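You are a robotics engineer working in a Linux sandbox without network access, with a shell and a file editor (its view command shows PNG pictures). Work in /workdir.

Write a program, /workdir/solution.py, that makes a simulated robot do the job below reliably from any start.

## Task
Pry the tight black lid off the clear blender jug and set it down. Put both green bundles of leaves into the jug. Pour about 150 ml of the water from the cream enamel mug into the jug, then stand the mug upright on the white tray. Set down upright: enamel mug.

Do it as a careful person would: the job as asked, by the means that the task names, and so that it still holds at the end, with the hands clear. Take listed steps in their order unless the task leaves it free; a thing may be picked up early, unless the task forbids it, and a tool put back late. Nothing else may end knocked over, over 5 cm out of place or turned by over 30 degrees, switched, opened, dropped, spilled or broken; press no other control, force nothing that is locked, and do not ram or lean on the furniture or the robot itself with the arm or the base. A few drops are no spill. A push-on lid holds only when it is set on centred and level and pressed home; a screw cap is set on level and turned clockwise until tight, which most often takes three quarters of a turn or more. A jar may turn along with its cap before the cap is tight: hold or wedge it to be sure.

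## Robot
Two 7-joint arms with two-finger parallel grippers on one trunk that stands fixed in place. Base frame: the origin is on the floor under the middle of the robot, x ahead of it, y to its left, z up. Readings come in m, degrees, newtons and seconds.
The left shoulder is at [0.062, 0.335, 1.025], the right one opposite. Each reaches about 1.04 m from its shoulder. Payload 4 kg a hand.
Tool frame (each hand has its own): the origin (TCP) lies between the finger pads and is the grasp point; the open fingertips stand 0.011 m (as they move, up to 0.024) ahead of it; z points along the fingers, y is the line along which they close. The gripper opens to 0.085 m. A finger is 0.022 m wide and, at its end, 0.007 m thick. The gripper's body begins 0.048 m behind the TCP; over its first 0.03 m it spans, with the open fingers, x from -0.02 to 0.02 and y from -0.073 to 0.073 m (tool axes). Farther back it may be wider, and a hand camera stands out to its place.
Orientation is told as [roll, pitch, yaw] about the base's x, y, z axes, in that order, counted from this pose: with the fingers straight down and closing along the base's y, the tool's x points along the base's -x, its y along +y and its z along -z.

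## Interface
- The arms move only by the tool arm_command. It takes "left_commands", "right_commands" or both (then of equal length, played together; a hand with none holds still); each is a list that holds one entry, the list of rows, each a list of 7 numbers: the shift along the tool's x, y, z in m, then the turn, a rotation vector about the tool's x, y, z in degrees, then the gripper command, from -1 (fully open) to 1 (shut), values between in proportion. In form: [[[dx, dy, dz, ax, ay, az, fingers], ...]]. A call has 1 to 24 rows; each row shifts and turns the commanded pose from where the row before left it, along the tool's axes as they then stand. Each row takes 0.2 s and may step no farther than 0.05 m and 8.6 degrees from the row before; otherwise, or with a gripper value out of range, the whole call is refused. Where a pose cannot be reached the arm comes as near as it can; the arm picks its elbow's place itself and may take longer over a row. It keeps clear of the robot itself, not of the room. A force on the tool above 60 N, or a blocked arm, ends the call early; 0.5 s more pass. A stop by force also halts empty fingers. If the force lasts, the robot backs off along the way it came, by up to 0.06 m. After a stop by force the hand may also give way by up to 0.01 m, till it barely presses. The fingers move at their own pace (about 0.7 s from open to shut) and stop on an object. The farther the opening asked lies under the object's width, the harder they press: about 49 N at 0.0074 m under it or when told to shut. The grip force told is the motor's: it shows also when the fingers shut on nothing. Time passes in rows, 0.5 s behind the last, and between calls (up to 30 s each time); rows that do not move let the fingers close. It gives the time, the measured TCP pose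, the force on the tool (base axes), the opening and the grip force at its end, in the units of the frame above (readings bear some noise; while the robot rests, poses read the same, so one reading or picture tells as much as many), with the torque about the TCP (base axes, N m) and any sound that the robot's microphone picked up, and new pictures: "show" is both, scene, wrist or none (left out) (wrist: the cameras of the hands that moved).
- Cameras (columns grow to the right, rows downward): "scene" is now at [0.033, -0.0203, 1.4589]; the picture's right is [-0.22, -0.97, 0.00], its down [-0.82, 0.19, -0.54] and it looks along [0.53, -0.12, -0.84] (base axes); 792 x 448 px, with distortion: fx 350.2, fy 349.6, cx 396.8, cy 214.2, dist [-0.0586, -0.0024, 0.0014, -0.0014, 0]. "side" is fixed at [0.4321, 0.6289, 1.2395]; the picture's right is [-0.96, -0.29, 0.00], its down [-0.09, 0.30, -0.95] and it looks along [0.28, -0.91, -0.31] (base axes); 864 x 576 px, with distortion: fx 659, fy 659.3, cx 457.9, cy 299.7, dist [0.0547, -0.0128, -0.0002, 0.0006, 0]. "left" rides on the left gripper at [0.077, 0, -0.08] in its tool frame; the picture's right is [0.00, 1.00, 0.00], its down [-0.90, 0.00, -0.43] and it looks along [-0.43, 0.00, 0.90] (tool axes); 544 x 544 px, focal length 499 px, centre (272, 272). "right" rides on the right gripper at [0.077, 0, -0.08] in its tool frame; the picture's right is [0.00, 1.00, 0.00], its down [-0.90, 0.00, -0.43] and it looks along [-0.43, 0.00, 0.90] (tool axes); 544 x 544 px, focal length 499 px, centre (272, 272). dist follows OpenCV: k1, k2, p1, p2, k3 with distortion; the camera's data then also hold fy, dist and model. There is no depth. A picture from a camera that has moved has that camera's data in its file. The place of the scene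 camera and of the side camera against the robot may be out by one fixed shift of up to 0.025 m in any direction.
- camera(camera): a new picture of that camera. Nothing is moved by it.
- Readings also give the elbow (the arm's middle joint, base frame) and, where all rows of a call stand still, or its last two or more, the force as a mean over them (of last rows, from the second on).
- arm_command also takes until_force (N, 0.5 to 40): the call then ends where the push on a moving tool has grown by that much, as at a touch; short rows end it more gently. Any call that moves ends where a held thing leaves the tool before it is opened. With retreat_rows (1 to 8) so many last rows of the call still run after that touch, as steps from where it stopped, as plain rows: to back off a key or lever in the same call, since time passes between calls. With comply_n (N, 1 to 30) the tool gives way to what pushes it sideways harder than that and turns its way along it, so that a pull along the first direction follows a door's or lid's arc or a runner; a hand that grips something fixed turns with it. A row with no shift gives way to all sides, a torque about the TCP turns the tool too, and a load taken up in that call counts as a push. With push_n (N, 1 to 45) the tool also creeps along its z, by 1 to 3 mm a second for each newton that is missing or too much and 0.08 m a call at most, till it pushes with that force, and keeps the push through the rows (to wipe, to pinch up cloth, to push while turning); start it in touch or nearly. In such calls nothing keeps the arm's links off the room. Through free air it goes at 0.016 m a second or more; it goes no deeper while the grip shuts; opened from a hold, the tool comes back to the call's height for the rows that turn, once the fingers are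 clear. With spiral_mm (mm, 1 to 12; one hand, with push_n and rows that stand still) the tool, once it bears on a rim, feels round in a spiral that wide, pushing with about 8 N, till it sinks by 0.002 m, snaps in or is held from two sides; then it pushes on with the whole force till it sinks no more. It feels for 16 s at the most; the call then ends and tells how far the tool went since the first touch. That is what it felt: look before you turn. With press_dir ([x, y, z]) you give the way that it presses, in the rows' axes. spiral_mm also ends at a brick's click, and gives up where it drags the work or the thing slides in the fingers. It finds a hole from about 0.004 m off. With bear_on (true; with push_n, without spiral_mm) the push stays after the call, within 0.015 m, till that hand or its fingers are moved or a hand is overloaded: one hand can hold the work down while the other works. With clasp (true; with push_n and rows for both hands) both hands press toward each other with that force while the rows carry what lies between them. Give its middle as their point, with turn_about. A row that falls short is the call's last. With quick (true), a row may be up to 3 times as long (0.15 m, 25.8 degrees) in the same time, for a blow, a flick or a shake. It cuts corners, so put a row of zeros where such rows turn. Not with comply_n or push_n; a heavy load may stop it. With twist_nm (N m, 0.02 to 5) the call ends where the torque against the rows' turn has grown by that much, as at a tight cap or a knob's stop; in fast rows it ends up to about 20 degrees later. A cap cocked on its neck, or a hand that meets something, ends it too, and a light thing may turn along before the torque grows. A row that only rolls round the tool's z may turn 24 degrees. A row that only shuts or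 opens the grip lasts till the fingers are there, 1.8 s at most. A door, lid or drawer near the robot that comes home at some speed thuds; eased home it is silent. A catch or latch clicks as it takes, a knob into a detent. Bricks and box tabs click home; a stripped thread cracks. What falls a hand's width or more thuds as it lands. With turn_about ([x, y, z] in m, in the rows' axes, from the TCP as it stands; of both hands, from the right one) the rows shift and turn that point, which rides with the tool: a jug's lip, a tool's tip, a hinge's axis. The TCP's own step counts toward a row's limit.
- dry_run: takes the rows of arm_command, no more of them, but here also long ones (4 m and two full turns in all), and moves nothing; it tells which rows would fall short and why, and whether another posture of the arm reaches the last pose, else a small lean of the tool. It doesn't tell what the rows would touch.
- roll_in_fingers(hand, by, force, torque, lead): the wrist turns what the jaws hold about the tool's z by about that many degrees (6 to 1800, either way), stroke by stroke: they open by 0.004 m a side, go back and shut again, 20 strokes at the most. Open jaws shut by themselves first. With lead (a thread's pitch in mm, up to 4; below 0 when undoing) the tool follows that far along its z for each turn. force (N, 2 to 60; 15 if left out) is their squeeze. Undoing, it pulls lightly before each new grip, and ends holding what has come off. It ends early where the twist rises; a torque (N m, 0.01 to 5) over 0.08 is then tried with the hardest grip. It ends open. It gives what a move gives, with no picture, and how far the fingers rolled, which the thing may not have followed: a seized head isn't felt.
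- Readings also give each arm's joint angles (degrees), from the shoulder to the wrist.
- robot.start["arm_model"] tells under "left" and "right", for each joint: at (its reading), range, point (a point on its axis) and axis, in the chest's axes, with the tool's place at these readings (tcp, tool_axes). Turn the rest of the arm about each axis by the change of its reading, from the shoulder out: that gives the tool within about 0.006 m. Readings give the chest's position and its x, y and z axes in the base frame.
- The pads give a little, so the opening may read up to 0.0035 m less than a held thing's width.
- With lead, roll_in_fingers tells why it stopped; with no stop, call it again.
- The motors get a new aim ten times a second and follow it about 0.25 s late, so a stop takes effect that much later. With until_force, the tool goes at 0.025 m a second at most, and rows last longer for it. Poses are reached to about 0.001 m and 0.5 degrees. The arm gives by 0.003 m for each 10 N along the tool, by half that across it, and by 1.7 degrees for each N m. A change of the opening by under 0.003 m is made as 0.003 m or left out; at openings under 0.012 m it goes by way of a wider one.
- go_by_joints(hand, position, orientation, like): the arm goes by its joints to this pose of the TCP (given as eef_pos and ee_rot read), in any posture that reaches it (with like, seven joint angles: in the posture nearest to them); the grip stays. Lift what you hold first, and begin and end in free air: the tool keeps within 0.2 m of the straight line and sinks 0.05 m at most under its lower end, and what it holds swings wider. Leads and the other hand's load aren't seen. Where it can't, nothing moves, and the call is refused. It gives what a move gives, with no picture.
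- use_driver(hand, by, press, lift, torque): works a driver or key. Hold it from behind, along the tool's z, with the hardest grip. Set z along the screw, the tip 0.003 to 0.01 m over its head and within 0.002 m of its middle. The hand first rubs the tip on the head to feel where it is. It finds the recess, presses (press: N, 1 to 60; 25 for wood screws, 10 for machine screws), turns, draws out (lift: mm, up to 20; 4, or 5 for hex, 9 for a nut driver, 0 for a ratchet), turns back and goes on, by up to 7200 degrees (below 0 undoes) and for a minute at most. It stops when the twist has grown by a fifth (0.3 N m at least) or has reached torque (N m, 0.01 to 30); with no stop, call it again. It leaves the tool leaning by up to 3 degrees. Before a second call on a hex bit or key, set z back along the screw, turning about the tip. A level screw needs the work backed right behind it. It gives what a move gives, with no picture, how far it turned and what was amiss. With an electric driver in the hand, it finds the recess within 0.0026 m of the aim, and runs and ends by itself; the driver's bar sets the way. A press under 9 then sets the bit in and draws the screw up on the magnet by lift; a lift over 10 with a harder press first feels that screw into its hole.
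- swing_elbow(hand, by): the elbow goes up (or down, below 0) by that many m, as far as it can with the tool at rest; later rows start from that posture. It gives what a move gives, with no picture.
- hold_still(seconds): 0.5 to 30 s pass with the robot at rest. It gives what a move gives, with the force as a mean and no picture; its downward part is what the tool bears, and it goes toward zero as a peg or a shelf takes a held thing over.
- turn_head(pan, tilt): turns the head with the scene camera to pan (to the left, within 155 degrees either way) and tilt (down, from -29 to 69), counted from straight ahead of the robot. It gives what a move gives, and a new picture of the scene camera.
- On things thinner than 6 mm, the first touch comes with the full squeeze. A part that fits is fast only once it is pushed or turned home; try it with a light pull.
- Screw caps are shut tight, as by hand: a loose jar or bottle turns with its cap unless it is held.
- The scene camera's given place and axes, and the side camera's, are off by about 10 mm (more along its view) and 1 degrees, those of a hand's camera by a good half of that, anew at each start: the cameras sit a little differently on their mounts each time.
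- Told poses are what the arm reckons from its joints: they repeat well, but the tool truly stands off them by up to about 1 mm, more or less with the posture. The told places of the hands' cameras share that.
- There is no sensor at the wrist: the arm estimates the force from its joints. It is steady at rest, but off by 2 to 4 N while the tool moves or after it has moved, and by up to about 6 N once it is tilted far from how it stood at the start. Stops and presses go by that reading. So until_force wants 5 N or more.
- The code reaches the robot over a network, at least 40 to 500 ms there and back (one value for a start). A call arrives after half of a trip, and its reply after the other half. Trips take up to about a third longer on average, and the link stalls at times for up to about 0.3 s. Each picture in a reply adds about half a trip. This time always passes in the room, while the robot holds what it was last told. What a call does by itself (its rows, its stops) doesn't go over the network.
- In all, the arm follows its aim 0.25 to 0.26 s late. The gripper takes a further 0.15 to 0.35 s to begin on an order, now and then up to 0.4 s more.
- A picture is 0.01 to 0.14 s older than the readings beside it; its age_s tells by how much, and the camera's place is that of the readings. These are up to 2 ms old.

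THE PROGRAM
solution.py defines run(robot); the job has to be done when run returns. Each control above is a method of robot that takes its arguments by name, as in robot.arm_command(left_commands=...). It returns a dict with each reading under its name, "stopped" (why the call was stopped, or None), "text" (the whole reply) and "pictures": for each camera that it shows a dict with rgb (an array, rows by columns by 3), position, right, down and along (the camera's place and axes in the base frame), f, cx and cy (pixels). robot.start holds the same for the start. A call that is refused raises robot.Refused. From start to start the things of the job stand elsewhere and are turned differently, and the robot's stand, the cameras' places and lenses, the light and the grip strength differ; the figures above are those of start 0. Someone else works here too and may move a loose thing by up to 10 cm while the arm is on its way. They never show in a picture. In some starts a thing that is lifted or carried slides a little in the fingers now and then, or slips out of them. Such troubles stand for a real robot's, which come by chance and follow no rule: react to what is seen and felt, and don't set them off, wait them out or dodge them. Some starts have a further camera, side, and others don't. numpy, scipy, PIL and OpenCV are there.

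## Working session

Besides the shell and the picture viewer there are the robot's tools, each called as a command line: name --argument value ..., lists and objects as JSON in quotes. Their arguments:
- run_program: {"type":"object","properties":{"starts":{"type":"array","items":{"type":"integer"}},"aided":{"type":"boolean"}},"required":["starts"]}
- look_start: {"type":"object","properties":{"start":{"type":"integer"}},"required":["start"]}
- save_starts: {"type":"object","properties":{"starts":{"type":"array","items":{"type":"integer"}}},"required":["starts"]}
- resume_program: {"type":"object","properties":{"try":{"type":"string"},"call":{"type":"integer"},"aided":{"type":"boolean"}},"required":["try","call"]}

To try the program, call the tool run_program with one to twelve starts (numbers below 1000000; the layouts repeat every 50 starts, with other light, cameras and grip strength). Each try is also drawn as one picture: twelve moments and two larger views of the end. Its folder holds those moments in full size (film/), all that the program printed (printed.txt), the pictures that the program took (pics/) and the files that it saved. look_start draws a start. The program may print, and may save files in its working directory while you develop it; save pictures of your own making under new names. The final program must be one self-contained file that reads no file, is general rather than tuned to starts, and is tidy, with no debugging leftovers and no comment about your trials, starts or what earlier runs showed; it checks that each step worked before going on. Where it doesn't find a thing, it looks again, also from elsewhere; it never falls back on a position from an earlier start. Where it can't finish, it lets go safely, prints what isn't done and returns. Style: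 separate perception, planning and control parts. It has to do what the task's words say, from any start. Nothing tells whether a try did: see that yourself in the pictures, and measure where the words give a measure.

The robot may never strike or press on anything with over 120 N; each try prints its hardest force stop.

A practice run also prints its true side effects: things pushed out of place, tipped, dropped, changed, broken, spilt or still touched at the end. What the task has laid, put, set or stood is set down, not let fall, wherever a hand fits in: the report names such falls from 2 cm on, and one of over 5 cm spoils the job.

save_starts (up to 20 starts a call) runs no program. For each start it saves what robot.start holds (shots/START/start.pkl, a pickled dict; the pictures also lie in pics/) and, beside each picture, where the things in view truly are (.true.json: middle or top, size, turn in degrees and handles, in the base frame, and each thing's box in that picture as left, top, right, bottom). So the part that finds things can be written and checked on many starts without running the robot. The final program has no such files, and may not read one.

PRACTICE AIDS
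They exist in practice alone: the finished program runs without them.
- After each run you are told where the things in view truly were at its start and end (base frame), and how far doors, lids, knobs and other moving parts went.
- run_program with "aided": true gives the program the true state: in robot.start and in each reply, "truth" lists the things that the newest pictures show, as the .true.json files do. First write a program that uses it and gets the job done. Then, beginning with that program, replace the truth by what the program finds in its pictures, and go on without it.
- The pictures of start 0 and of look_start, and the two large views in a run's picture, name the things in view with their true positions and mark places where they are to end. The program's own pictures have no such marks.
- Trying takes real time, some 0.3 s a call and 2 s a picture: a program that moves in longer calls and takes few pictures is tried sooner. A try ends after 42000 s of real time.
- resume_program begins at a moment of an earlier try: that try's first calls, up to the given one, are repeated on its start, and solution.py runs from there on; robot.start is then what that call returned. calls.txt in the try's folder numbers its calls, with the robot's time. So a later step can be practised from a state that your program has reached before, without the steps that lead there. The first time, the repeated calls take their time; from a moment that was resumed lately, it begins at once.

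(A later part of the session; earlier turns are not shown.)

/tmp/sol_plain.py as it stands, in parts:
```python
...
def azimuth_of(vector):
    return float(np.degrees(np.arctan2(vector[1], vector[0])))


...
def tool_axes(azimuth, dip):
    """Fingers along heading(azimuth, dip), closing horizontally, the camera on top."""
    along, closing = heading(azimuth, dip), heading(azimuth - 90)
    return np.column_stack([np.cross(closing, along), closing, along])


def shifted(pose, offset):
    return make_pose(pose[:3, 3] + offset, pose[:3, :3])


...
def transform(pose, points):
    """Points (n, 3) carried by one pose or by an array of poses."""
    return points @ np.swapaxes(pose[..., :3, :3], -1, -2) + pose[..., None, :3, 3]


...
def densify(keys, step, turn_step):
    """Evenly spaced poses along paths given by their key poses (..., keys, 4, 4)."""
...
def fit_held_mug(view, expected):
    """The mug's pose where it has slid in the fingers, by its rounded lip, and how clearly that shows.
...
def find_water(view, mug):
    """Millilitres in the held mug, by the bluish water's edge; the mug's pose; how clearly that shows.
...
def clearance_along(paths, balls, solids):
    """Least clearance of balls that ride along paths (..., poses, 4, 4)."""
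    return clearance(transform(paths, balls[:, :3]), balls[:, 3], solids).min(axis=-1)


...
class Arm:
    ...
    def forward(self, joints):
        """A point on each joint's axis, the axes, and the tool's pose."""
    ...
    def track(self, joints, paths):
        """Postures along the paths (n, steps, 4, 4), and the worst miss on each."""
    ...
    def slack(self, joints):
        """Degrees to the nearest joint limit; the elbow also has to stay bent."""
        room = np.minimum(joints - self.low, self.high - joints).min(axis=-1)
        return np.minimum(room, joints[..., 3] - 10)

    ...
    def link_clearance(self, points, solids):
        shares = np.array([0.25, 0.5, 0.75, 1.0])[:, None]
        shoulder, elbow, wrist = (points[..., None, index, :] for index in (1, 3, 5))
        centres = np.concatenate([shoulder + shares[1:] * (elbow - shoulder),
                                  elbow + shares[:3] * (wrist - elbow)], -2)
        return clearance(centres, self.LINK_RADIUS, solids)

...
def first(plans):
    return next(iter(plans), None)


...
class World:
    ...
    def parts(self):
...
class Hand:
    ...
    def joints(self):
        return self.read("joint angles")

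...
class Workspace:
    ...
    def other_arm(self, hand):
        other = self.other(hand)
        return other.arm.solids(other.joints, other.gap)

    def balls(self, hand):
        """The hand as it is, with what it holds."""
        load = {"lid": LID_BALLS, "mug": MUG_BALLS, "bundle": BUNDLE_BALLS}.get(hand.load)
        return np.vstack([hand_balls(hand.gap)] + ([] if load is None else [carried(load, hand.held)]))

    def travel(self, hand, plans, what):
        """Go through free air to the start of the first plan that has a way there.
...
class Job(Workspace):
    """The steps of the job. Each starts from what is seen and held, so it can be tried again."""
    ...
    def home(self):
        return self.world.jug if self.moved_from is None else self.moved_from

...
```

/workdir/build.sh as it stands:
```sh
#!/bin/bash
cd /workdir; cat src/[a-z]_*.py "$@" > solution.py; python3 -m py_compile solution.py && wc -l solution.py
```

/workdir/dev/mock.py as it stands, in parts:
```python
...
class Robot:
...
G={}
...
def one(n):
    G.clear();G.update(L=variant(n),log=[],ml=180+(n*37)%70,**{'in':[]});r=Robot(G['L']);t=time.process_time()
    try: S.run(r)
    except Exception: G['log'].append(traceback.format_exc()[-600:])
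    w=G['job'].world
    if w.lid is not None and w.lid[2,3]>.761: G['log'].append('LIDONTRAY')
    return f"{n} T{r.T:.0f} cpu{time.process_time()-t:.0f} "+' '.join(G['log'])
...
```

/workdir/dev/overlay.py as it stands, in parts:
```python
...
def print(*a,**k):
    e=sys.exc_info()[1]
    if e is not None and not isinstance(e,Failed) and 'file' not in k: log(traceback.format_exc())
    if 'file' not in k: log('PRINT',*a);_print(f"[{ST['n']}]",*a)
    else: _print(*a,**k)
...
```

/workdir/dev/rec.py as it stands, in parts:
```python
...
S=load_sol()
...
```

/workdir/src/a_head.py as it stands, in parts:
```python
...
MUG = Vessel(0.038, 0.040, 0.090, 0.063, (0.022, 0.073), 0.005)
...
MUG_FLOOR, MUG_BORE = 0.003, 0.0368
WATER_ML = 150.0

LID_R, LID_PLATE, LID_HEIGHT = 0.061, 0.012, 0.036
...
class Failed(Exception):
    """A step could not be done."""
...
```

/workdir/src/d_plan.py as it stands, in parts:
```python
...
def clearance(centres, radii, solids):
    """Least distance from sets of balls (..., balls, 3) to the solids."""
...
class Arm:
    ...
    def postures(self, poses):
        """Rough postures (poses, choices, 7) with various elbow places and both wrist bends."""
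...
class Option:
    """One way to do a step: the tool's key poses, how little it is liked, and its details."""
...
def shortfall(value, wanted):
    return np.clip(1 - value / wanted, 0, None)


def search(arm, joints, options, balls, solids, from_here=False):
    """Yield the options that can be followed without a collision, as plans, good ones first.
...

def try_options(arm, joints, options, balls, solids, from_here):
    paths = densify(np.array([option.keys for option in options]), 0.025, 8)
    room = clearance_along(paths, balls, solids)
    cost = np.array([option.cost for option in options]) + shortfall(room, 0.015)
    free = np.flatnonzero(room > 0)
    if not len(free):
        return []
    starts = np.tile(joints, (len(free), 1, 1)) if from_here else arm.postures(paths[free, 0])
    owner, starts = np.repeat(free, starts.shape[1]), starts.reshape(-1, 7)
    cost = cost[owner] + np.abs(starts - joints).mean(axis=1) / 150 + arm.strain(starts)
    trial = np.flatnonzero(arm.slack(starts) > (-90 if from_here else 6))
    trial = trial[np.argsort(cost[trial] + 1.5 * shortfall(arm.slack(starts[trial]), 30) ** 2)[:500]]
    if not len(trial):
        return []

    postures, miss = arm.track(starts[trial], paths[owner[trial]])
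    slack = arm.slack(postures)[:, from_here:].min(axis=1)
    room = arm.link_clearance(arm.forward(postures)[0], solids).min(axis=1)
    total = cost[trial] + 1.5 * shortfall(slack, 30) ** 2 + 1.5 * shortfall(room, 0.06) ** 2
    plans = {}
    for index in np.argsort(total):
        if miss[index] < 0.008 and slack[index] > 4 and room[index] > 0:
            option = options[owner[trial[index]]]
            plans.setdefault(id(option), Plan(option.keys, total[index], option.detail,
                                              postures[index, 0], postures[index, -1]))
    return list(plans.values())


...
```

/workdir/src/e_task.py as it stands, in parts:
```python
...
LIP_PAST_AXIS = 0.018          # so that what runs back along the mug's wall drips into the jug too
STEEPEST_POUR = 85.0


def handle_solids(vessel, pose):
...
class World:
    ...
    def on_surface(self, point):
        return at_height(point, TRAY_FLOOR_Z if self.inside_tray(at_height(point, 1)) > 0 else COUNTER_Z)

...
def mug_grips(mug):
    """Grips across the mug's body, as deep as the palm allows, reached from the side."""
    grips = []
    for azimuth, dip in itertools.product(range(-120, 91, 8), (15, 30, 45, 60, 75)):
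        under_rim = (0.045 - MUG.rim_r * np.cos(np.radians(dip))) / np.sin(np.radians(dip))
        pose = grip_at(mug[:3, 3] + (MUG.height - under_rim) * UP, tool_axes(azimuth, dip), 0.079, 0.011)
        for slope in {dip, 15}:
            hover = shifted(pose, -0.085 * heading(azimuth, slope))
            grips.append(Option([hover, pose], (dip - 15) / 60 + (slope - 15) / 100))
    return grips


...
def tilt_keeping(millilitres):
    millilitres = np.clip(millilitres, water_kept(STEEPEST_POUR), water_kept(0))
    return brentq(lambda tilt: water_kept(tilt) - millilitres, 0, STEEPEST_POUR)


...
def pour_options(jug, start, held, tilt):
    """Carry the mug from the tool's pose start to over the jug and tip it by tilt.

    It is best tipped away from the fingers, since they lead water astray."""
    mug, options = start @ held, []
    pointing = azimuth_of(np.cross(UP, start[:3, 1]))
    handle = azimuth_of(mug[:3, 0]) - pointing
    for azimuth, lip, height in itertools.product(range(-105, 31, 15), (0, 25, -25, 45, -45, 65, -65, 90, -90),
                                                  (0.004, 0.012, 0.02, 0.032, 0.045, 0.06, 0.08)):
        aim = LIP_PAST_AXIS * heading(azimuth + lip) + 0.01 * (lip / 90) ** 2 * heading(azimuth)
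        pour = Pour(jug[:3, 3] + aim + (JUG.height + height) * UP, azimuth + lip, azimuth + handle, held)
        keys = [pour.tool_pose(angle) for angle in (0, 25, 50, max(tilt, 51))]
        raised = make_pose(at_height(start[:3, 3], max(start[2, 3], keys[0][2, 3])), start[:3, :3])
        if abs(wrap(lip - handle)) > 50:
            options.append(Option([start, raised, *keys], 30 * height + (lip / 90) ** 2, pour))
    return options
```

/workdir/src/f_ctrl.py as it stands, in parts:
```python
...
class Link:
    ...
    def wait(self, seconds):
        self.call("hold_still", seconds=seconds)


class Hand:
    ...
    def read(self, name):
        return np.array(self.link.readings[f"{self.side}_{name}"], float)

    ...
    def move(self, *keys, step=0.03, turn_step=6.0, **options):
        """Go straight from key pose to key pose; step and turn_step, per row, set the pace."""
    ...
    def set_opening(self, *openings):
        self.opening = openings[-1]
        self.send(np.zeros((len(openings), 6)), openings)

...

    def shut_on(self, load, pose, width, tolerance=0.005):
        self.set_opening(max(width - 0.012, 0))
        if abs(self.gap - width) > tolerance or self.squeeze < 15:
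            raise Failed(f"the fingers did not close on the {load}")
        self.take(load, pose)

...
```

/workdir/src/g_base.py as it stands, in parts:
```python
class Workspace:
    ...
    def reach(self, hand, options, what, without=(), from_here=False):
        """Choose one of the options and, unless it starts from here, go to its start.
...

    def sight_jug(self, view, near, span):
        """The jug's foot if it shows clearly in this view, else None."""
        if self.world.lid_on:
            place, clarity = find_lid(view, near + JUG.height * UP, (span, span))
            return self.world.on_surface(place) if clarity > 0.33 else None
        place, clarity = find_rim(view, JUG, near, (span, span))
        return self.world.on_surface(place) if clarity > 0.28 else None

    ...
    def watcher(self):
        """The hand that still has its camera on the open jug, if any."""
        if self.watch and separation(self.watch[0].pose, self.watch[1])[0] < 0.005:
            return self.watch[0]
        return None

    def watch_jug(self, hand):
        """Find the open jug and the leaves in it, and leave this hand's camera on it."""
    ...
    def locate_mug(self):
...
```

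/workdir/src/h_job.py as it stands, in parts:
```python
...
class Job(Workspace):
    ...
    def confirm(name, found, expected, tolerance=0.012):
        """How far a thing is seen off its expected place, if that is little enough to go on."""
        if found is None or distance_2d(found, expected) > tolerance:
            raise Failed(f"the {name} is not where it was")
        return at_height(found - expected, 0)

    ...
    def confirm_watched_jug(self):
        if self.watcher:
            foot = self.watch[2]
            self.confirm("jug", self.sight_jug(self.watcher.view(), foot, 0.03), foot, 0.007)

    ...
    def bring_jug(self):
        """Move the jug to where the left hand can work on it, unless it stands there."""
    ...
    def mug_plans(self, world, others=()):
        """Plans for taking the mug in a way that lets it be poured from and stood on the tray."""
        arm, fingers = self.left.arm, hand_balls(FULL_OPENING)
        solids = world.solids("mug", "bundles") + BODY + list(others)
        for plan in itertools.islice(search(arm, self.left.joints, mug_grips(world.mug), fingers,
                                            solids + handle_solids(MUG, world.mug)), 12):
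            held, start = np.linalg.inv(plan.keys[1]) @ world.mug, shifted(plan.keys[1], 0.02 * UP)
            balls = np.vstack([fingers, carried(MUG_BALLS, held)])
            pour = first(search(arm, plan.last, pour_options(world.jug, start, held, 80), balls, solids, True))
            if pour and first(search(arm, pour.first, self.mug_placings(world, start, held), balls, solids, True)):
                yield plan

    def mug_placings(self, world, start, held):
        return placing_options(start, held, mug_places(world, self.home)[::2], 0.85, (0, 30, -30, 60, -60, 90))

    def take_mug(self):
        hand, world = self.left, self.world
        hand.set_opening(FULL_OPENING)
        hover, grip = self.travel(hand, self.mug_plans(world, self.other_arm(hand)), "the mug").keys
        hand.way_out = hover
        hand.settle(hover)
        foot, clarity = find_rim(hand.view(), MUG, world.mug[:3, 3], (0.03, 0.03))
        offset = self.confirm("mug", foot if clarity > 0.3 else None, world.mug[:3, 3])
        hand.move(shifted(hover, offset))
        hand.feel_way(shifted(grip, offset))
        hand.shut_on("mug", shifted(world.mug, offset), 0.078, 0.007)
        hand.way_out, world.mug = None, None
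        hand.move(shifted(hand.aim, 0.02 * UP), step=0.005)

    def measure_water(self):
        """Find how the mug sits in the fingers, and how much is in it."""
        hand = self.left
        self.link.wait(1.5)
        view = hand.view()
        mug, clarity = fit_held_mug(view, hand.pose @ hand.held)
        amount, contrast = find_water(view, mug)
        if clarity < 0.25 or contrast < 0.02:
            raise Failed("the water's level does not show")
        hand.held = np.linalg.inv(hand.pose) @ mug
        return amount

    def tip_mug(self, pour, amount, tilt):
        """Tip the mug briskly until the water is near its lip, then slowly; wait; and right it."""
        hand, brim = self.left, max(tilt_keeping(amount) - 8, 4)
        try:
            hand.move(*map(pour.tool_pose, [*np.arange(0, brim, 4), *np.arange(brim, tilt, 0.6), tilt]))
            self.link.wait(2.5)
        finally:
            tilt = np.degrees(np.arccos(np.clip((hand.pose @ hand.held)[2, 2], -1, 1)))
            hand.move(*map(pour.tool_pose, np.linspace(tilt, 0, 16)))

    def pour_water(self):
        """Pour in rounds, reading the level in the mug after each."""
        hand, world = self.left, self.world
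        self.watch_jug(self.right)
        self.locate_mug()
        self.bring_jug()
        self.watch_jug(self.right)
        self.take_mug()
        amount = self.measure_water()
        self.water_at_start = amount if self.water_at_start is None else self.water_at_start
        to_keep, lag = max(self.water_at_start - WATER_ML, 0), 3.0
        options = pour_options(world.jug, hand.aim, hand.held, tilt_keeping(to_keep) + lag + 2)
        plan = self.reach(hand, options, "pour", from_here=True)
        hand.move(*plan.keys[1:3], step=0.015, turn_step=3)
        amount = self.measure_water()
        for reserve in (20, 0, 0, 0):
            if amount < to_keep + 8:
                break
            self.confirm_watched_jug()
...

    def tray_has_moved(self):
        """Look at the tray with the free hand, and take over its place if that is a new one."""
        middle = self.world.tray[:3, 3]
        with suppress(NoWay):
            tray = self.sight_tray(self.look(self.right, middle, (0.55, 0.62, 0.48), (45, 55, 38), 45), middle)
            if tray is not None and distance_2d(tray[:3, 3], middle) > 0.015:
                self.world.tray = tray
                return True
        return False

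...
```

View /workdir/dev/m1.jpg

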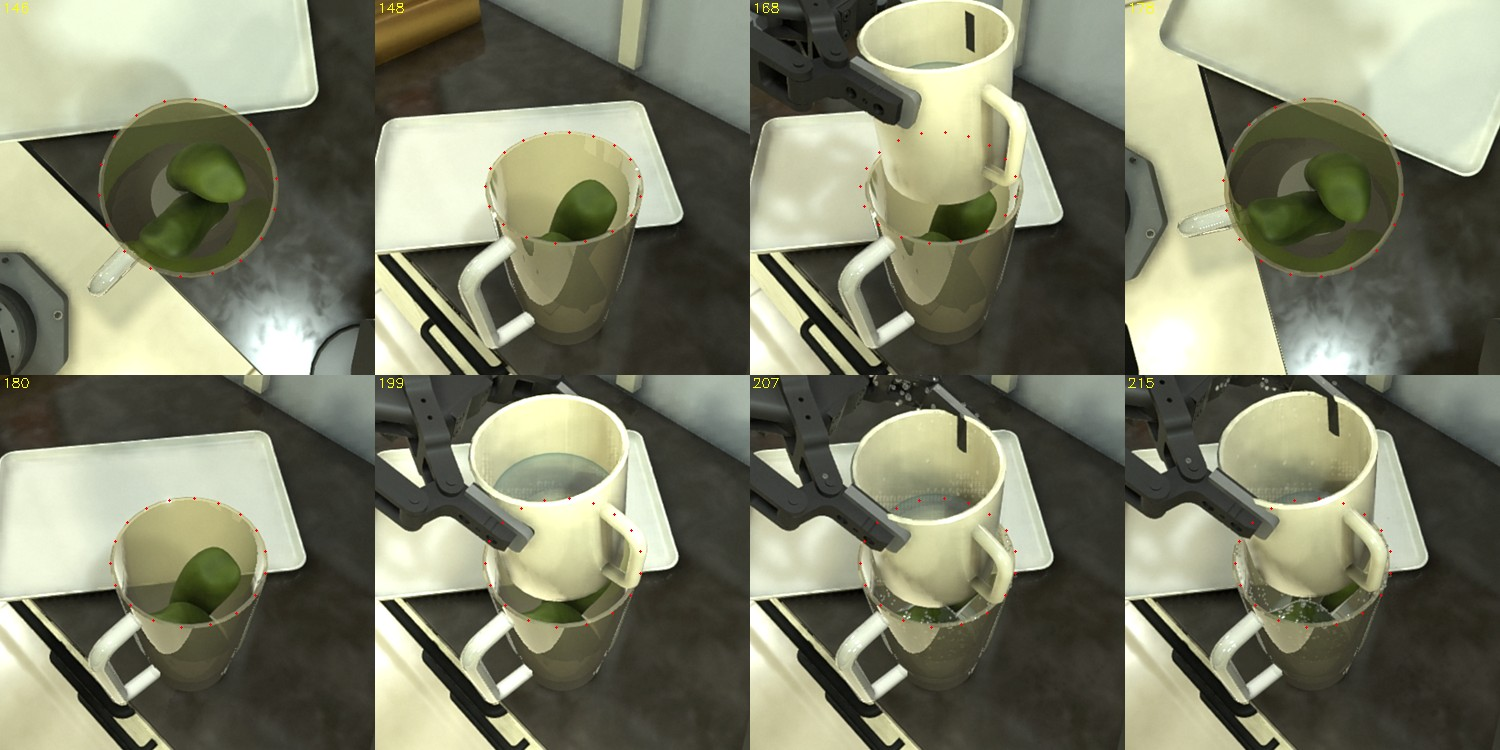

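```bash
cd /workdir && python3 - <<'E'
p='src/g_base.py';s=open(p).read()
s=s.replace('''    def sight_jug(self, view, near, span):
        """The jug's foot if it shows clearly in this view, else None."""''','''    def sight_jug(self, view, near, span, partly_hidden=False):
        """The jug's foot if it shows clearly in this view, else None."""''')
s=s.replace("return self.world.on_surface(place) if clarity > 0.28 else None","return self.world.on_surface(place) if clarity > (0.18 if partly_hidden else 0.28) else None")
open(p,'w').write(s)
p='src/h_job.py';s=open(p).read()
s=s.replace('''            self.confirm("jug", self.sight_jug(self.watcher.view(), foot, 0.03), foot, 0.007)''','''            self.confirm("jug", self.sight_jug(self.watcher.view(), foot, 0.03, partly_hidden=True), foot, 0.007)''')
i=s.index('    def measure_water');j=s.index('    def tray_has_moved')
s=s[:i]+'''    def measure_water(self):
        """How much is in the held mug, once it has come to rest; also notes how the mug now sits."""
        hand = self.left
        for _ in range(3):
            self.link.wait(2.0)
            view = hand.view()
            mug, lip_clarity = fit_held_mug(view, hand.pose @ hand.held)
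            amount, mug, clarity = find_water(view, mug)
            if lip_clarity > 0.25 and clarity > 0.3:
                hand.held = np.linalg.inv(hand.pose) @ mug
                return amount
        raise Failed("the water's level does not show")

    def tip_mug(self, pour, amount, tilt):
        """Tip the mug briskly until the water is near its lip, then slowly; wait; and right it."""
        hand, brim = self.left, max(tilt_keeping(amount) - 8, 4)
        if MUG.height - np.linalg.inv(hand.held)[2, 3] < 0.01:
            raise Failed("the mug has slid too far in the fingers")
        self.confirm_watched_jug()
        try:
            hand.move(*map(pour.tool_pose, [*np.arange(0, brim, 4), *np.arange(brim, tilt, 0.6), tilt]))
            self.link.wait(2.5)
        finally:
            tilt = np.degrees(np.arccos(np.clip((hand.pose @ hand.held)[2, 2], -1, 1)))
            hand.move(*map(pour.tool_pose, np.linspace(tilt, 0, 16)))

    def pour_down_to(self, to_keep):
        """Pour in rounds, reading the level in the mug after each; returns what is left in it."""
        hand, lag = self.left, POUR_LAG
        options = pour_options(self.world.jug, hand.aim, hand.held, tilt_keeping(to_keep) + lag + 2)
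        plan = self.reach(hand, options, "pour", from_here=True)
        hand.move(*plan.keys[1:3], step=0.015, turn_step=3)
        amount = self.measure_water()
        for reserve in (0.5 * WATER_TOLERANCE, 0, 0):
            tilt = tilt_keeping(to_keep + reserve) + lag
            self.tip_mug(replace(plan.detail, held=hand.held), amount, tilt)
            amount = self.measure_water()
            if amount < to_keep + WATER_TOLERANCE:
                return amount
            lag = min(tilt - tilt_keeping(amount), 10)
        raise Failed("too little water ran out")

    def pour_water(self):
        self.watch_jug(self.right)
        self.locate_mug()
        self.bring_jug()
        self.watch_jug(self.right)
        self.take_mug()
        amount = self.measure_water()
        self.water_at_start = self.water_at_start or amount
        to_keep = max(self.water_at_start - WATER_ML, 0)
        if amount > to_keep + WATER_TOLERANCE:
            amount = self.pour_down_to(to_keep)
        print(f"Poured about {self.water_at_start - amount:.0f} ml.")

'''+s[j:]
s=s.replace('hand.shut_on("mug", shifted(world.mug, offset), 0.078, 0.007)','hand.shut_on("mug", shifted(world.mug, offset), 0.078, press=0.0045)')
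open(p,'w').write(s)
p='src/f_ctrl.py';s=open(p).read()
s=s.replace('''    def shut_on(self, load, pose, width, tolerance=0.005):
        self.set_opening(max(width - 0.012, 0))
        if abs(self.gap - width) > tolerance or self.squeeze < 15:''','''    def shut_on(self, load, pose, width, press=0.012):
        self.set_opening(max(width - press, 0))
        if abs(self.gap - width) > 0.005 or self.squeeze < 10:''')
open(p,'w').write(s)
p='src/a_head.py';s=open(p).read()
s=s.replace("WATER_ML = 150.0\n","WATER_ML, WATER_TOLERANCE = 150.0, 10.0\n")
open(p,'w').write(s)
p='src/e_task.py';s=open(p).read()
s=s.replace("STEEPEST_POUR = 85.0\n","STEEPEST_POUR = 85.0\nPOUR_LAG = 2.0                 # water stands a little over the lip before it runs\n")
s=s.replace("under_rim = (0.045 - MUG.rim_r","under_rim = (0.0475 - MUG.rim_r").replace("tool_axes(azimuth, dip), 0.079, 0.011)","tool_axes(azimuth, dip), 0.079, 0.010)")
s=s.replace("(dip - 15) / 60 + (slope - 15) / 100","((dip - 15) / 35) ** 2 + (slope - 15) / 100")
open(p,'w').write(s)
E
cat dev/mock.py; cat dev/why.py
```

```text
import os;os.environ['OMP_NUM_THREADS']=os.environ['OPENBLAS_NUM_THREADS']='1'
import pickle,sys,time,copy,numpy as np,traceback
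sys.path.insert(0,'/workdir/dev')
from rec import S
from scipy.spatial.transform import Rotation as R
LAY=pickle.load(open('/workdir/dev/layouts.pkl','rb'))
def variant(n):
    L=copy.deepcopy(LAY[n%30])
    if n<30: return L
    r=np.random.default_rng(n)
    for _ in range(200):
        M=copy.deepcopy(L);f=M['front']
        M['jug']=(r.uniform(f+.06,f+.28),max(L['jug'][1]+r.uniform(-.04,.04),M['side']+.075),r.uniform(-180,180))
        M['mug']=(r.uniform(f+.04,f+.33),L['mug'][1]+r.uniform(-.04,.04),r.choice([0,r.uniform(-180,180)]))
        t=np.array(L['tray']);d=np.array([r.uniform(f+.14,f+.28)-t[0],r.uniform(-.04,.04),r.uniform(-12,12)+r.choice([0,180])]);M['tray']=tuple(t+d)
        T=S.turn(S.UP,d[2])[:2,:2];M['bundles']=[(*(t[:2]+d[:2]+T@(np.array(b[:2])-t[:2])),b[2]+d[2]) for b in L['bundles']]
        w=S.World();fill(w,M)
        ok=S.clearance_along(w.jug[None],S.JUG_BALLS+[0,0,.001,0],w.solids('jug','counter'))>0.004 and w.inside_tray(w.jug[:3,3])<-.05 and w.inside_tray(w.mug[:3,3])<-.05 and S.clearance_along(w.mug[None],S.MUG_BALLS,w.solids('mug','counter'))>0.006
        if ok and all(f+.03<b[0]<f+.39 for b in M['bundles']): return M
    return L
def fill(w,L):
    sp=lambda v,z:S.standing_pose(np.array([v[0],v[1],z]),v[2] if len(v)>2 else 0)
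    w.front,w.oven_side=L['front'],L['side'];w.jug=sp(L['jug'],.76);w.mug=sp(L['mug'],.76);w.tray=sp(L['tray'],.764);w.box=sp(L['box'],.76)
    w.bundles=[sp(b,.785) for b in L['bundles']];w.surveyed=True
class Robot:
    class Refused(Exception): pass
    def __init__(s,L):
        s.start=dict(L['start']);s.r=dict(s.start);s.arm={k:S.Arm(s.r['arm_model'][k],np.array(s.r['chest position'])) for k in('left','right')}
        s.q={k:np.array(s.r[k+'_joint angles'],float) for k in s.arm};s.T=0;s.calls=0
        for k in s.arm: s.put(k,s.arm[k].forward(s.q[k])[2])
        s.start=dict(s.r)
    def put(s,k,P):
        s.r[k+'_eef_pos']=P[:3,3].copy();s.r[k+'_ee_rot']=R.from_matrix(P[:3,:3]@S.Hand.LEVEL_DOWN).as_euler('xyz',degrees=True);s.r[k+'_joint angles']=s.q[k].copy();setattr(s,k,P)
    def reply(s,**k): s.calls+=1;return dict(s.r,stopped=None,pictures={'left':0,'right':0,'scene':0},**k)
    def arm_command(s,left_commands=None,right_commands=None,**o):
        k='left' if left_commands else 'right';P=getattr(s,k);bad={}
        for row in (left_commands or right_commands)[0]:
            assert np.linalg.norm(row[:3])<=.05 and np.linalg.norm(row[3:6])<=8.6
            P=P@S.make_pose(row[:3],R.from_rotvec(row[3:6],degrees=True).as_matrix());s.T+=.2
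            if np.any(row[:6]):
                s.q[k],e=s.arm[k].converge(s.q[k],P,4)
                if e>.003 or s.arm[k].slack(s.q[k])<-3: bad={'out of reach':1}
        s.r[k+'_finger_gap']=max((1-row[6])/2*.085,s.r.get(k+'_width',0));s.r[k+'_grip_force']=10*(s.r[k+'_finger_gap']>(1-row[6])/2*.085+1e-6);s.put(k,P);s.T+=.7;return s.reply(**bad)
    def go_by_joints(s,hand,position,orientation,like):
        P=S.make_pose(position,R.from_euler('xyz',orientation,degrees=True).as_matrix()@S.Hand.LEVEL_DOWN)
        q,e=s.arm[hand].converge(np.array(like),P,4);s.T+=1+np.abs(q-s.q[hand]).max()/25;s.q[hand]=q;s.put(hand,P);return s.reply()
    def camera(s,camera): return s.reply()
    def turn_head(s,**k): return s.reply()
    def hold_still(s,seconds): s.T+=seconds;return s.reply()
G={}
S.View=lambda *a:None
S.Job.calibrate=lambda s,h:s.park(h)
def locate_room(s):
    s.overview();w=s.world;fill(w,G['L']);w.surveyed=False
    s.look(s.right,np.array([w.front+.25,w.oven_side+.2,.76]),(0.58,0.64),(55,60),-15);s.look(s.left,S.at_height(w.box[:3,3],.83),(0.45,0.5),(70,60,50))
S.Job.locate_room=locate_room
S.Job.sight_jug=lambda s,v,near,span:near
S.Job.sight_tray=lambda s,v,near:s.world.tray
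S.Job.sight_bundles=lambda s,v,near,half:list(s.world.bundles)
S.find_handle=lambda ves,si:(S.azimuth_of((G['job'].world.jug if ves is S.JUG else G['job'].world.mug)[:3,0]),1)
S.find_rim=lambda v,ves,near,span:(near,1)
S.find_lid=lambda v,near,span:(near,1)
S.fit_held_mug=lambda v,e:(e,1)
S.find_water=lambda v,m:(G['ml'],1)
def leaves(a,b,jug):
    out=[np.zeros((0,3))]
    for p in G['in']:
        g=S.grid(S.ticks(p[0],.02,.004),S.ticks(p[1],.02,.004),S.ticks(.14,.036,.004));out.append(g[np.hypot(g[:,0]-p[0],g[:,1]-p[1])<.022])
    return np.vstack(out)
S.find_leaves=leaves
def grip(h,width):
    h.link.robot.r[h.side+'_width']=width;h.set_opening(max(width-.004,0))
S.Hand.shut_on=lambda h,load,pose,width,tol=0:(grip(h,max(width,.006)),h.take(load,pose))
S.Hand.close_gently=lambda h,*a:grip(h,.04)
S.Hand.pull_up=lambda h,l:(h.move(S.shifted(h.aim,.015*S.UP)),True)[1]
S.Hand.lower_to_touch=lambda h,d:h.move(S.shifted(h.aim,-d*S.UP))
_lg=S.Hand.let_go
def let_go(h,o):
    w=G['job'].world
    if h.load=='bundle' and h.pose[2,3]>.88: G['in'].append((np.linalg.inv(w.jug)@h.pose@h.held)[:3,3]);G['log'].append('top%.0f'%(1000*(G['in'][-1][2]+.075-.185)))
    h.link.robot.r[h.side+'_width']=0;_lg(h,o)
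S.Hand.let_go=let_go
_tm=S.Job.tip_mug
def tip(s,pour,amount,tilt):
    _tm(s,pour,amount,tilt);G['ml']=S.water_kept(tilt-3)
    if 'pour' not in G: G['pour']=1;G['log'].append('pour lip%.0f h%.0f'%(S.wrap(pour.azimuth-S.azimuth_of(np.cross(S.UP,s.left.pose[:3,1]))),1000*(pour.point[2]-s.world.jug[2,3]-.185)))
S.Job.tip_mug=tip
_cj=S.Job.carry_jug
def cj(s,t):
    a=s.world.jug;_cj(s,t);b=s.world.jug;G['log'].append('carry(%.2f,%.2f%s %.2f/%.0f)'%(b[0,3],b[1,3],' TRAY'*bool(b[2,3]>.761),*S.separation(a,b)))
S.Job.carry_jug=cj
_tb=S.Job.take_bundle
def tb(s,h):
    _tb(s,h);o=h.origin;G['log'].append('%s dip%.0f%s roll%.0f'%(h.side[0],np.degrees(np.arccos(h.held[2,0])),'f'*bool(o[2,0]<-.05),np.degrees(np.arcsin(abs(o[2,1])))))
S.Job.take_bundle=tb
_ji=S.Job.__init__
def ji(s,r): _ji(s,r);G['job']=s
S.Job.__init__=ji
S.print=lambda *a:G['log'].append('<'+' '.join(map(str,a))+'>') if not a[0].startswith(('Poured','All')) else 0
_at=S.Job.attempt
S.Job.attempt=lambda s,step,tries=1:_at(s,step,1)
def one(n):
    G.clear();G.update(L=variant(n),log=[],ml=180+(n*37)%70,**{'in':[]});r=Robot(G['L']);t=time.process_time()
    try: S.run(r)
    except Exception: G['log'].append(traceback.format_exc()[-600:])
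    w=G['job'].world
    if w.lid is not None and w.lid[2,3]>.761: G['log'].append('LIDONTRAY')
    return f"{n} T{r.T:.0f} cpu{time.process_time()-t:.0f} "+' '.join(G['log'])
if __name__=='__main__':
    from multiprocessing import Pool
    ns=eval(sys.argv[1])
    with Pool(int(os.environ.get("P",2))) as p:
        for line in p.imap(one,ns): print(line.replace('0.','.'),flush=True)
import sys;sys.path.insert(0,'/workdir/dev')
from mock import *
import itertools
def why(n):
    G.clear();G.update(L=variant(n),log=[],ml=200,**{'in':[]});r=Robot(G['L']);j=S.Job(r);fill(j.world,G['L']);j.clear_hands();out=[f'== {n} '+str({k:np.round(v,2).tolist() for k,v in G['L'].items() if k!='start'})]
    for place in [j.world.jug,*itertools.islice(S.work_places(j.world,j.left.arm.shoulder),int(sys.argv[2]))]:
        w=S.replace(j.world,jug=place);o=S.replace(w,lid_on=False);b=lambda x:int(bool(x))
        out.append(f"{place[0,3]:.2f},{place[1,3]:.2f},{S.azimuth_of(place[:3,0]):.0f} paths{len(S.jug_paths(j.world,place))} carry{b(S.first(j.carry_plans(j.world,[place])))} pry{b(S.first(j.pry_plans(w)))} home{b(S.first(j.carry_plans(o,S.near_home(j.home))))} bun{b(j.bundle_hand(o))} mug{b(S.first(j.mug_plans(o)))}")
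    return '\n'.join(out)
from multiprocessing import Pool
with Pool(2) as p:
    for l in p.imap(why,eval(sys.argv[1])): print(l)
```

```bash
cd /workdir && sed -i 's/S.Job.sight_jug=lambda s,v,near,span:near/S.Job.sight_jug=lambda s,v,near,span,**k:near/; s/S.find_water=lambda v,m:(G\[.ml.\],1)/S.find_water=lambda v,m:(G["ml"],m,1)/; s/lambda h,load,pose,width,tol=0:/lambda h,load,pose,width,press=0:/; s/S.water_kept(tilt-3)/S.water_kept(tilt-2)/; s/ml=180+(n\*37)%70/ml=178+(n*37)%35/' dev/mock.py && time python3 dev/mock.py 'range(30)' 2>&1 | tee /tmp/mock3.txt
```

```text
0 T350 cpu16 carry(.59,-.24 .20/120) l dip60 roll0 top74 l dip60 roll0 top74 pour lip65 h32 carry(.60,-.44 .20/120)
1 T306 cpu15 l dip60 roll10 top58 l dip60 roll0 top74 pour lip-45 h32
2 T367 cpu16 carry(.64,-.30 .29/20) l dip60f roll0 top74 l dip60f roll0 top74 pour lip45 h32 carry(.86,-.49 .29/20)
3 T304 cpu13 l dip75f roll10 top74 l dip60 roll0 top74 pour lip90 h60
4 T284 cpu10 l dip75 roll10 top74 l dip60 roll10 top74 pour lip90 h32
5 T287 cpu13 l dip75f roll0 top74 l dip60 roll0 top74 pour lip45 h32
6 T380 cpu17 carry(.79,-.15 TRAY .35/40) l dip60 roll10 top58 l dip60 roll10 top74 pour lip90 h32 carry(.67,-.47 .34/40)
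7 T382 cpu21 carry(.59,-.25 .15/80) l dip60 roll0 top74 l dip45 roll0 top74 pour lip-90 h45 carry(.60,-.40 .15/80)
8 T355 cpu17 carry(.64,-.34 .13/40) l dip60 roll20 top66 l dip45f roll30 top82 pour lip-65 h32 carry(.73,-.43 .13/40)
9 T292 cpu17 l dip60f roll0 top74 l dip60f roll0 top74 pour lip65 h45
10 T278 cpu12 l dip60f roll10 top58 l dip60 roll0 top74 pour lip-25 h32
11 T313 cpu16 l dip75f roll10 top74 l dip60f roll0 top74 pour lip65 h32
12 T356 cpu20 carry(.60,-.24 .25/0) l dip60 roll10 top58 l dip60f roll0 top74 pour lip-45 h32 carry(.74,-.44 .24/0)
13 T411 cpu26 carry(.59,-.35 .07/100) l dip60f roll10 top58 l dip60f roll10 top74 pour lip65 h32 carry(.65,-.39 .07/100)
14 T392 cpu16 carry(.67,-.13 .24/80) l dip75f roll30 top74 r dip60 roll0 top66 pour lip-45 h32 carry(.80,-.33 .24/80)
15 T380 cpu20 carry(.60,-.21 .12/80) l dip60 roll10 top58 l dip60 roll0 top74 pour lip-65 h32 <stand_mug: the left arm has no way to the tray> carry(.70,-.27 .12/80) <Not done: stand the mug on the tray>
16 T350 cpu15 carry(.59,-.26 TRAY .27/80) l dip60f roll0 top74 l dip60f roll0 top74 pour lip45 h32 carry(.69,-.51 .27/80)
17 T312 cpu16 l dip60 roll10 top58 l dip60 roll30 top82 pour lip65 h32
18 T423 cpu18 carry(.80,.03 .44/40) l dip60 roll10 top66 l dip60 roll10 top74 <pour_water: the left arm fell short of a pose> carry(.76,-.41 .44/40) <Not done: pour the water; stand the mug on the tray>
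19 T345 cpu18 l dip75f roll10 top74 l dip60 roll0 top74 pour lip-90 h45
20 T351 cpu18 carry(.59,-.24 .15/120) l dip60f roll0 top74 l dip60 roll0 top74 pour lip45 h32 carry(.68,-.36 .15/120)
21 T375 cpu18 carry(.59,-.28 .16/80) l dip45 roll10 top42 l dip60 roll30 top82 pour lip45 h32 carry(.60,-.44 .16/80)
22 T365 cpu18 carry(.59,-.33 .07/80) l dip60 roll0 top74 l dip60 roll0 top74 pour lip-65 h32 carry(.60,-.39 .06/80)
23 T348 cpu17 carry(.64,-.19 .18/100) l dip60f roll10 top58 l dip60 roll0 top74 pour lip45 h32 carry(.81,-.23 .17/100)
24 T307 cpu16 l dip45 roll10 top42 l dip60 roll30 top82 pour lip-90 h32
25 T295 cpu16 l dip75f roll10 top74 l dip60 roll0 top74 pour lip65 h20
26 T351 cpu18 l dip75 roll20 top74 l dip60 roll10 top74 pour lip-90 h45
27 T428 cpu34 carry(.77,.03 .44/20) l dip60 roll10 top58 l dip60 roll10 top74 pour lip45 h32 carry(.79,-.41 .44/20)
28 T367 cpu18 carry(.62,-.21 .16/120) l dip60 roll10 top58 l dip60 roll20 top82 pour lip-25 h32 carry(.61,-.37 .16/120)
29 T317 cpu16 l dip90 roll10 top90 l dip60 roll0 top74 pour lip65 h32
real	4m26.059s
user	8m25.119s
sys	0m17.258s
```

```bash
cd /workdir && cat > dev/t2.py <<'E'
import sys;sys.path.insert(0,'/workdir/dev')
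from mock import *
n=int(sys.argv[1])
_ac=Robot.arm_command
def ac(s,**k):
    r=_ac(s,**k)
    if 'out of reach' in r:
        print('SHORT q',s.q['left'].round(),'slack',s.arm['left'].slack(s.q['left']),s.left[:3,3]);traceback.print_stack(limit=6)
    return r
Robot.arm_command=ac
_r=S.Job.reach
def reach(s,hand,options,what,without=(),from_here=False):
    try: p=_r(s,hand,options,what,without,from_here)
    except S.NoWay:
        if from_here:
            print('NOWAY',what,'q',hand.joints.round(),'aim',hand.aim[:3,3],S.azimuth_of(hand.aim[:3,2]),'tray',s.world.tray[:3,3],'jug',s.world.jug[:3,3],'lid',s.world.lid[:3,3],'home',s.home[:3,3],len(options))
            solids=s.world.solids(*without)+S.BODY+s.other_arm(hand)
            paths=S.densify(np.array([o.keys for o in options]),.025,8)
            for k,v in s.world.parts().items():
                if v: r=S.clearance_along(paths,s.balls(hand),v);print('  ',k,'free',(r>0).mean().round(2),r.max().round(4))
            r=S.clearance_along(paths,s.balls(hand),solids);print('  all',(r>0).sum())
            po,miss=hand.arm.track(np.tile(hand.joints,((r>0).sum(),1)),paths[r>0]) if (r>0).any() else (None,None)
            if po is not None: print('  miss ok',(miss<.008).sum(),'slack',np.sort(hand.arm.slack(po)[:,1:].min(1))[-5:],'links',np.sort(hand.arm.link_clearance(hand.arm.forward(po)[0],solids).min(1))[-5:])
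        raise
    if from_here: print(what,'q0',p.first.round(),'q1',p.last.round(),'cost',p.cost)
    return p
S.Job.reach=reach
print(one(n))
E
(python3 dev/t2.py 15 > /tmp/a.txt 2>&1 &  python3 dev/t2.py 18 > /tmp/b.txt 2>&1; wait); cat /tmp/a.txt /tmp/b.txt | cut -c1-260
```

```text
a place for the lid q0 [ -3.  29.  -1.  80. -29.  67.  88.] q1 [-19.  27.   1. 116. -51.  20.  81.] cost 1.0547843243662038
pour q0 [  57.   70.   30.   83.   55.   61. -140.] q1 [ 68.  60.  11.  44.  55.  75. -17.] cost 3.0830207461125596
NOWAY the tray q [  80.   46.   34.   93.  109.   30. -149.] aim [ 0.601  -0.1858  1.0336] -14.99999999999998 tray [ 0.752 -0.017  0.764] jug [ 0.603 -0.207  0.76 ] lid [ 0.596 -0.409  0.76 ] home [ 0.6997 -0.2758  0.76  ] 378
   counter free 1.0 0.016
   wall free 1.0 0.2693
   oven free 1.0 0.283
   tray free 1.0 0.012
   box free 1.0 0.3245
   jug wall free 0.7 0.0322
   jug inside free 0.72 0.0347
   jug handle free 0.83 0.0575
   jug leaves free 0.73 0.029
   lid free 1.0 0.2472
  all 261
  miss ok 184 slack [26.1894 26.1894 26.1894 26.1894 26.1894] links [-0.0058 -0.0058 -0.0058 -0.0058 -0.0058]
NOWAY the tray q [  80.   46.   34.   93.  109.   30. -149.] aim [ 0.601  -0.1858  1.0336] -14.99999999999998 tray [ 0.752 -0.017  0.764] jug [ 0.603 -0.207  0.76 ] lid [ 0.596 -0.409  0.76 ] home [ 0.6997 -0.2758  0.76  ] 378
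   counter free 1.0 0.016
   wall free 1.0 0.2693
   oven free 1.0 0.283
   tray free 1.0 0.012
   box free 1.0 0.3245
   jug wall free 0.7 0.0322
   jug inside free 0.72 0.0347
   jug handle free 0.83 0.0575
   jug leaves free 0.73 0.029
   lid free 1.0 0.2472
  all 261
  miss ok 184 slack [26.1894 26.1894 26.1894 26.1894 26.1894] links [-0.0058 -0.0058 -0.0058 -0.0058 -0.0058]
15 T380 cpu28 carry(0.60,-0.21 0.12/80) l dip60 roll10 top58 l dip60 roll0 top74 pour lip-65 h32 <stand_mug: the left arm has no way to the tray> carry(0.70,-0.27 0.12/80) <Not done: stand the mug on the tray>
  File "/workdir/dev/mock.py", line 85, in tip
    _tm(s,pour,amount,tilt);G['ml']=S.water_kept(tilt-2)
  File "/tmp/sol_plain.py", line 2109, in tip_mug
    hand.move(*map(pour.tool_pose, [*np.arange(0, brim, 4), *np.arange(brim, tilt, 0.6), tilt]))
  File "/tmp/sol_plain.py", line 1385, in move
    if self.send(steps[index:index + 24], self.opening, **options):
  File "/tmp/sol_plain.py", line 1366, in send
    reply = self.link.call("arm_command", **{f"{self.side}_commands": [rows]}, **options)
  File "/tmp/sol_plain.py", line 1299, in call
    reply = getattr(self.robot, name)(**arguments)
  File "/workdir/dev/t2.py", line 8, in ac
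    print('SHORT q',s.q['left'].round(),'slack',s.arm['left'].slack(s.q['left']),s.left[:3,3]);traceback.print_stack(limit=6)
  File "/workdir/dev/mock.py", line 85, in tip
    _tm(s,pour,amount,tilt);G['ml']=S.water_kept(tilt-2)
  File "/tmp/sol_plain.py", line 2113, in tip_mug
    hand.move(*map(pour.tool_pose, np.linspace(tilt, 0, 16)))
  File "/tmp/sol_plain.py", line 1385, in move
    if self.send(steps[index:index + 24], self.opening, **options):
  File "/tmp/sol_plain.py", line 1366, in send
    reply = self.link.call("arm_command", **{f"{self.side}_commands": [rows]}, **options)
  File "/tmp/sol_plain.py", line 1299, in call
    reply = getattr(self.robot, name)(**arguments)
  File "/workdir/dev/t2.py", line 8, in ac
    print('SHORT q',s.q['left'].round(),'slack',s.arm['left'].slack(s.q['left']),s.left[:3,3]);traceback.print_stack(limit=6)
a place for the lid q0 [ 20.  49.   1.  50. -24.  46.  37.] q1 [-44.  37. -26. 114. -56.  27. 120.] cost 1.0208804729308287
pour q0 [  61.   70.   29.   83.   52.   63. -140.] q1 [  30.   41.   24.   83.   74.  -32. -163.] cost 3.2874073441236558
SHORT q [  -3.   45.  -37.   82.  121.    2. -178.] slack -3.1735862503960277 [0.7908 0.0086 1.0471]
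SHORT q [  61.   49.   44.   85.  112.   16. -152.] slack 23.106489739046424 [0.7906 0.0081 1.0616]
18 T423 cpu22 carry(0.80,0.03 0.44/40) l dip60 roll10 top66 l dip60 roll10 top74 <pour_water: the left arm fell short of a pose> carry(0.76,-0.41 0.44/40) <Not done: pour the water; stand the mug on the tray>
```

```bash
cd /workdir && python3 - <<'E'
p='src/d_plan.py';s=open(p).read()
s=s.replace('''def try_options(arm, joints, options, balls, solids, from_here):
    paths = densify(np.array([option.keys for option in options]), 0.025, 8)
    room = clearance_along(paths, balls, solids)
''','''def least_room(rooms, from_here):
    """The least clearance along each path. Where the arm stands too close already, it may move away."""
    grace = np.clip(0.002 - rooms[:, :1], 0, None) * shortfall(np.arange(rooms.shape[1]), 8)
    return (rooms + from_here * grace).min(axis=1)


def try_options(arm, joints, options, balls, solids, from_here):
    paths = densify(np.array([option.keys for option in options]), 0.025, 8)
    room = least_room(clearance(transform(paths, balls[:, :3]), balls[:, 3], solids), from_here)
''')
s=s.replace('''    room = arm.link_clearance(arm.forward(postures)[0], solids).min(axis=1)
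    total = cost[trial] + 1.5 * shortfall(slack, 30) ** 2 + 1.5 * shortfall(room, 0.06) ** 2
''','''    room = least_room(arm.link_clearance(arm.forward(postures)[0], solids), from_here)
    wrist_bend = np.abs(postures[..., 5]).min(axis=1)
    total = cost[trial] + 1.5 * (shortfall(slack, 30) ** 2 + shortfall(room, 0.06) ** 2
                                 + (paths.shape[1] > 1) * shortfall(wrist_bend, 25) ** 2)
''')
open(p,'w').write(s)
p='src/e_task.py';s=open(p).read()
s=s.replace('''    """Carry the mug from the tool's pose start to over the jug and tip it by tilt.
''','''    """Carry the mug from the tool's pose start to over the jug, tip it by tilt and right it.
''')
s=s.replace("Option([start, raised, *keys], 30 * height","Option([start, raised, *keys, keys[1], keys[0]], 30 * height")
open(p,'w').write(s)
p='src/h_job.py';s=open(p).read()
s=s.replace('''            pour = first(search(arm, plan.last, pour_options(world.jug, start, held, 80), balls, solids, True))
            if pour and first(search(arm, pour.first, self.mug_placings(world, start, held), balls, solids, True)):
                yield plan
''','''            pour = first(search(arm, plan.last, pour_options(world.jug, start, held, 80), balls, solids, True))
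            placing = pour and first(search(arm, pour.last, self.mug_placings(world, pour.keys[-1], held),
                                            balls, solids, True))
            if placing:
                yield replace(plan, cost=plan.cost + pour.cost + placing.cost / 2)
''')
s=s.replace('''        hover, grip = self.travel(hand, self.mug_plans(world, self.other_arm(hand)), "the mug").keys
''','''        plans = sorted(itertools.islice(self.mug_plans(world, self.other_arm(hand)), 8), key=lambda plan: plan.cost)
        hover, grip = self.travel(hand, iter(plans), "the mug").keys
''')
open(p,'w').write(s)
p='dev/mock.py';s=open(p).read()
s=s.replace("G['log'].append('pour lip%.0f h%.0f'%(","G['log'].append('mug dip%.0f q1=%.0f'%(np.degrees(np.arccos(s.left.held[0,2])),s.left.joints[0]));G['log'].append('pour lip%.0f h%.0f'%(")
open(p,'w').write(s)
E
time python3 dev/mock.py 'range(30)' 2>&1 | tee /tmp/mock3.txt | sed -E 's/[lr] dip[0-9f]+ roll[0-9]+ top[0-9]+ //g'
```

```text
0 T356 cpu30 carry(.59,-.24 .20/120) mug dip30 q1=60 pour lip45 h32 carry(.60,-.44 .20/120)
1 T306 cpu27 mug dip15 q1=5 pour lip-45 h32
2 T361 cpu28 carry(.64,-.30 .29/20) mug dip15 q1=63 pour lip45 h32 carry(.86,-.49 .29/20)
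3 T294 cpu20 mug dip15 q1=46 pour lip-90 h45
4 T284 cpu18 mug dip30 q1=54 pour lip-90 h32
5 T290 cpu25 mug dip15 q1=55 pour lip45 h32
6 T379 cpu24 carry(.79,-.15 TRAY .35/40) mug dip30 q1=38 pour lip90 h32 carry(.67,-.47 .34/40)
7 T383 cpu33 carry(.59,-.25 .15/80) mug dip30 q1=51 pour lip65 h32 carry(.60,-.40 .15/80)
8 T366 cpu27 carry(.64,-.34 .13/40) mug dip15 q1=55 pour lip65 h32 carry(.73,-.43 .13/40)
9 T286 cpu31 mug dip30 q1=46 pour lip65 h32
10 T287 cpu25 mug dip15 q1=7 pour lip-25 h32
11 T312 cpu23 mug dip15 q1=49 pour lip65 h32
12 T363 cpu32 carry(.60,-.24 .25/0) mug dip15 q1=4 pour lip-45 h32 carry(.74,-.44 .24/0)
13 T409 cpu38 carry(.59,-.35 .07/100) mug dip15 q1=68 pour lip45 h32 carry(.65,-.39 .07/100)
14 T391 cpu27 carry(.67,-.13 .24/80) mug dip45 q1=44 pour lip45 h32 carry(.80,-.33 .24/80)
15 T383 cpu31 carry(.60,-.21 .12/80) mug dip30 q1=49 pour lip65 h32 carry(.70,-.27 .12/80)
16 T342 cpu31 carry(.59,-.26 TRAY .27/80) mug dip15 q1=69 pour lip45 h32 carry(.69,-.51 .27/80)
17 T323 cpu25 mug dip30 q1=54 pour lip65 h32
18 T445 cpu35 carry(.80,.03 .44/40) mug dip15 q1=41 pour lip65 h32 carry(.76,-.41 .44/40)
19 T354 cpu27 mug dip15 q1=56 pour lip-90 h45
20 T351 cpu29 carry(.59,-.24 .15/120) mug dip15 q1=67 pour lip45 h32 carry(.68,-.36 .15/120)
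21 T373 cpu28 carry(.59,-.28 .16/80) mug dip15 q1=51 pour lip45 h32 carry(.60,-.44 .16/80)
22 T358 cpu28 carry(.59,-.33 .07/80) mug dip15 q1=64 pour lip65 h32 carry(.60,-.39 .06/80)
23 T348 cpu28 carry(.64,-.19 .18/100) mug dip15 q1=60 pour lip45 h32 carry(.81,-.23 .17/100)
24 T306 cpu27 mug dip30 q1=63 pour lip65 h32
25 T314 cpu23 mug dip30 q1=59 pour lip65 h32
26 T352 cpu25 mug dip15 q1=48 pour lip-90 h45
27 T451 cpu35 carry(.75,.01 .43/40) mug dip15 q1=48 pour lip45 h32 carry(.79,-.41 .42/40)
28 T367 cpu30 carry(.62,-.21 .16/120) mug dip15 q1=8 pour lip-25 h32 carry(.61,-.37 .16/120)
29 T317 cpu25 mug dip15 q1=67 pour lip65 h32
real	7m22.107s
user	13m17.384s
sys	0m38.719s
```

```bash
cd /workdir && sed -i 's/self.other_arm(hand)), 8), key/self.other_arm(hand)), 6), key/' src/h_job.py && ./build.sh dev/overlay.py && python3 -c "import ast;ast.parse(open('solution.py').read())"
```

```text
2368 solution.py
```

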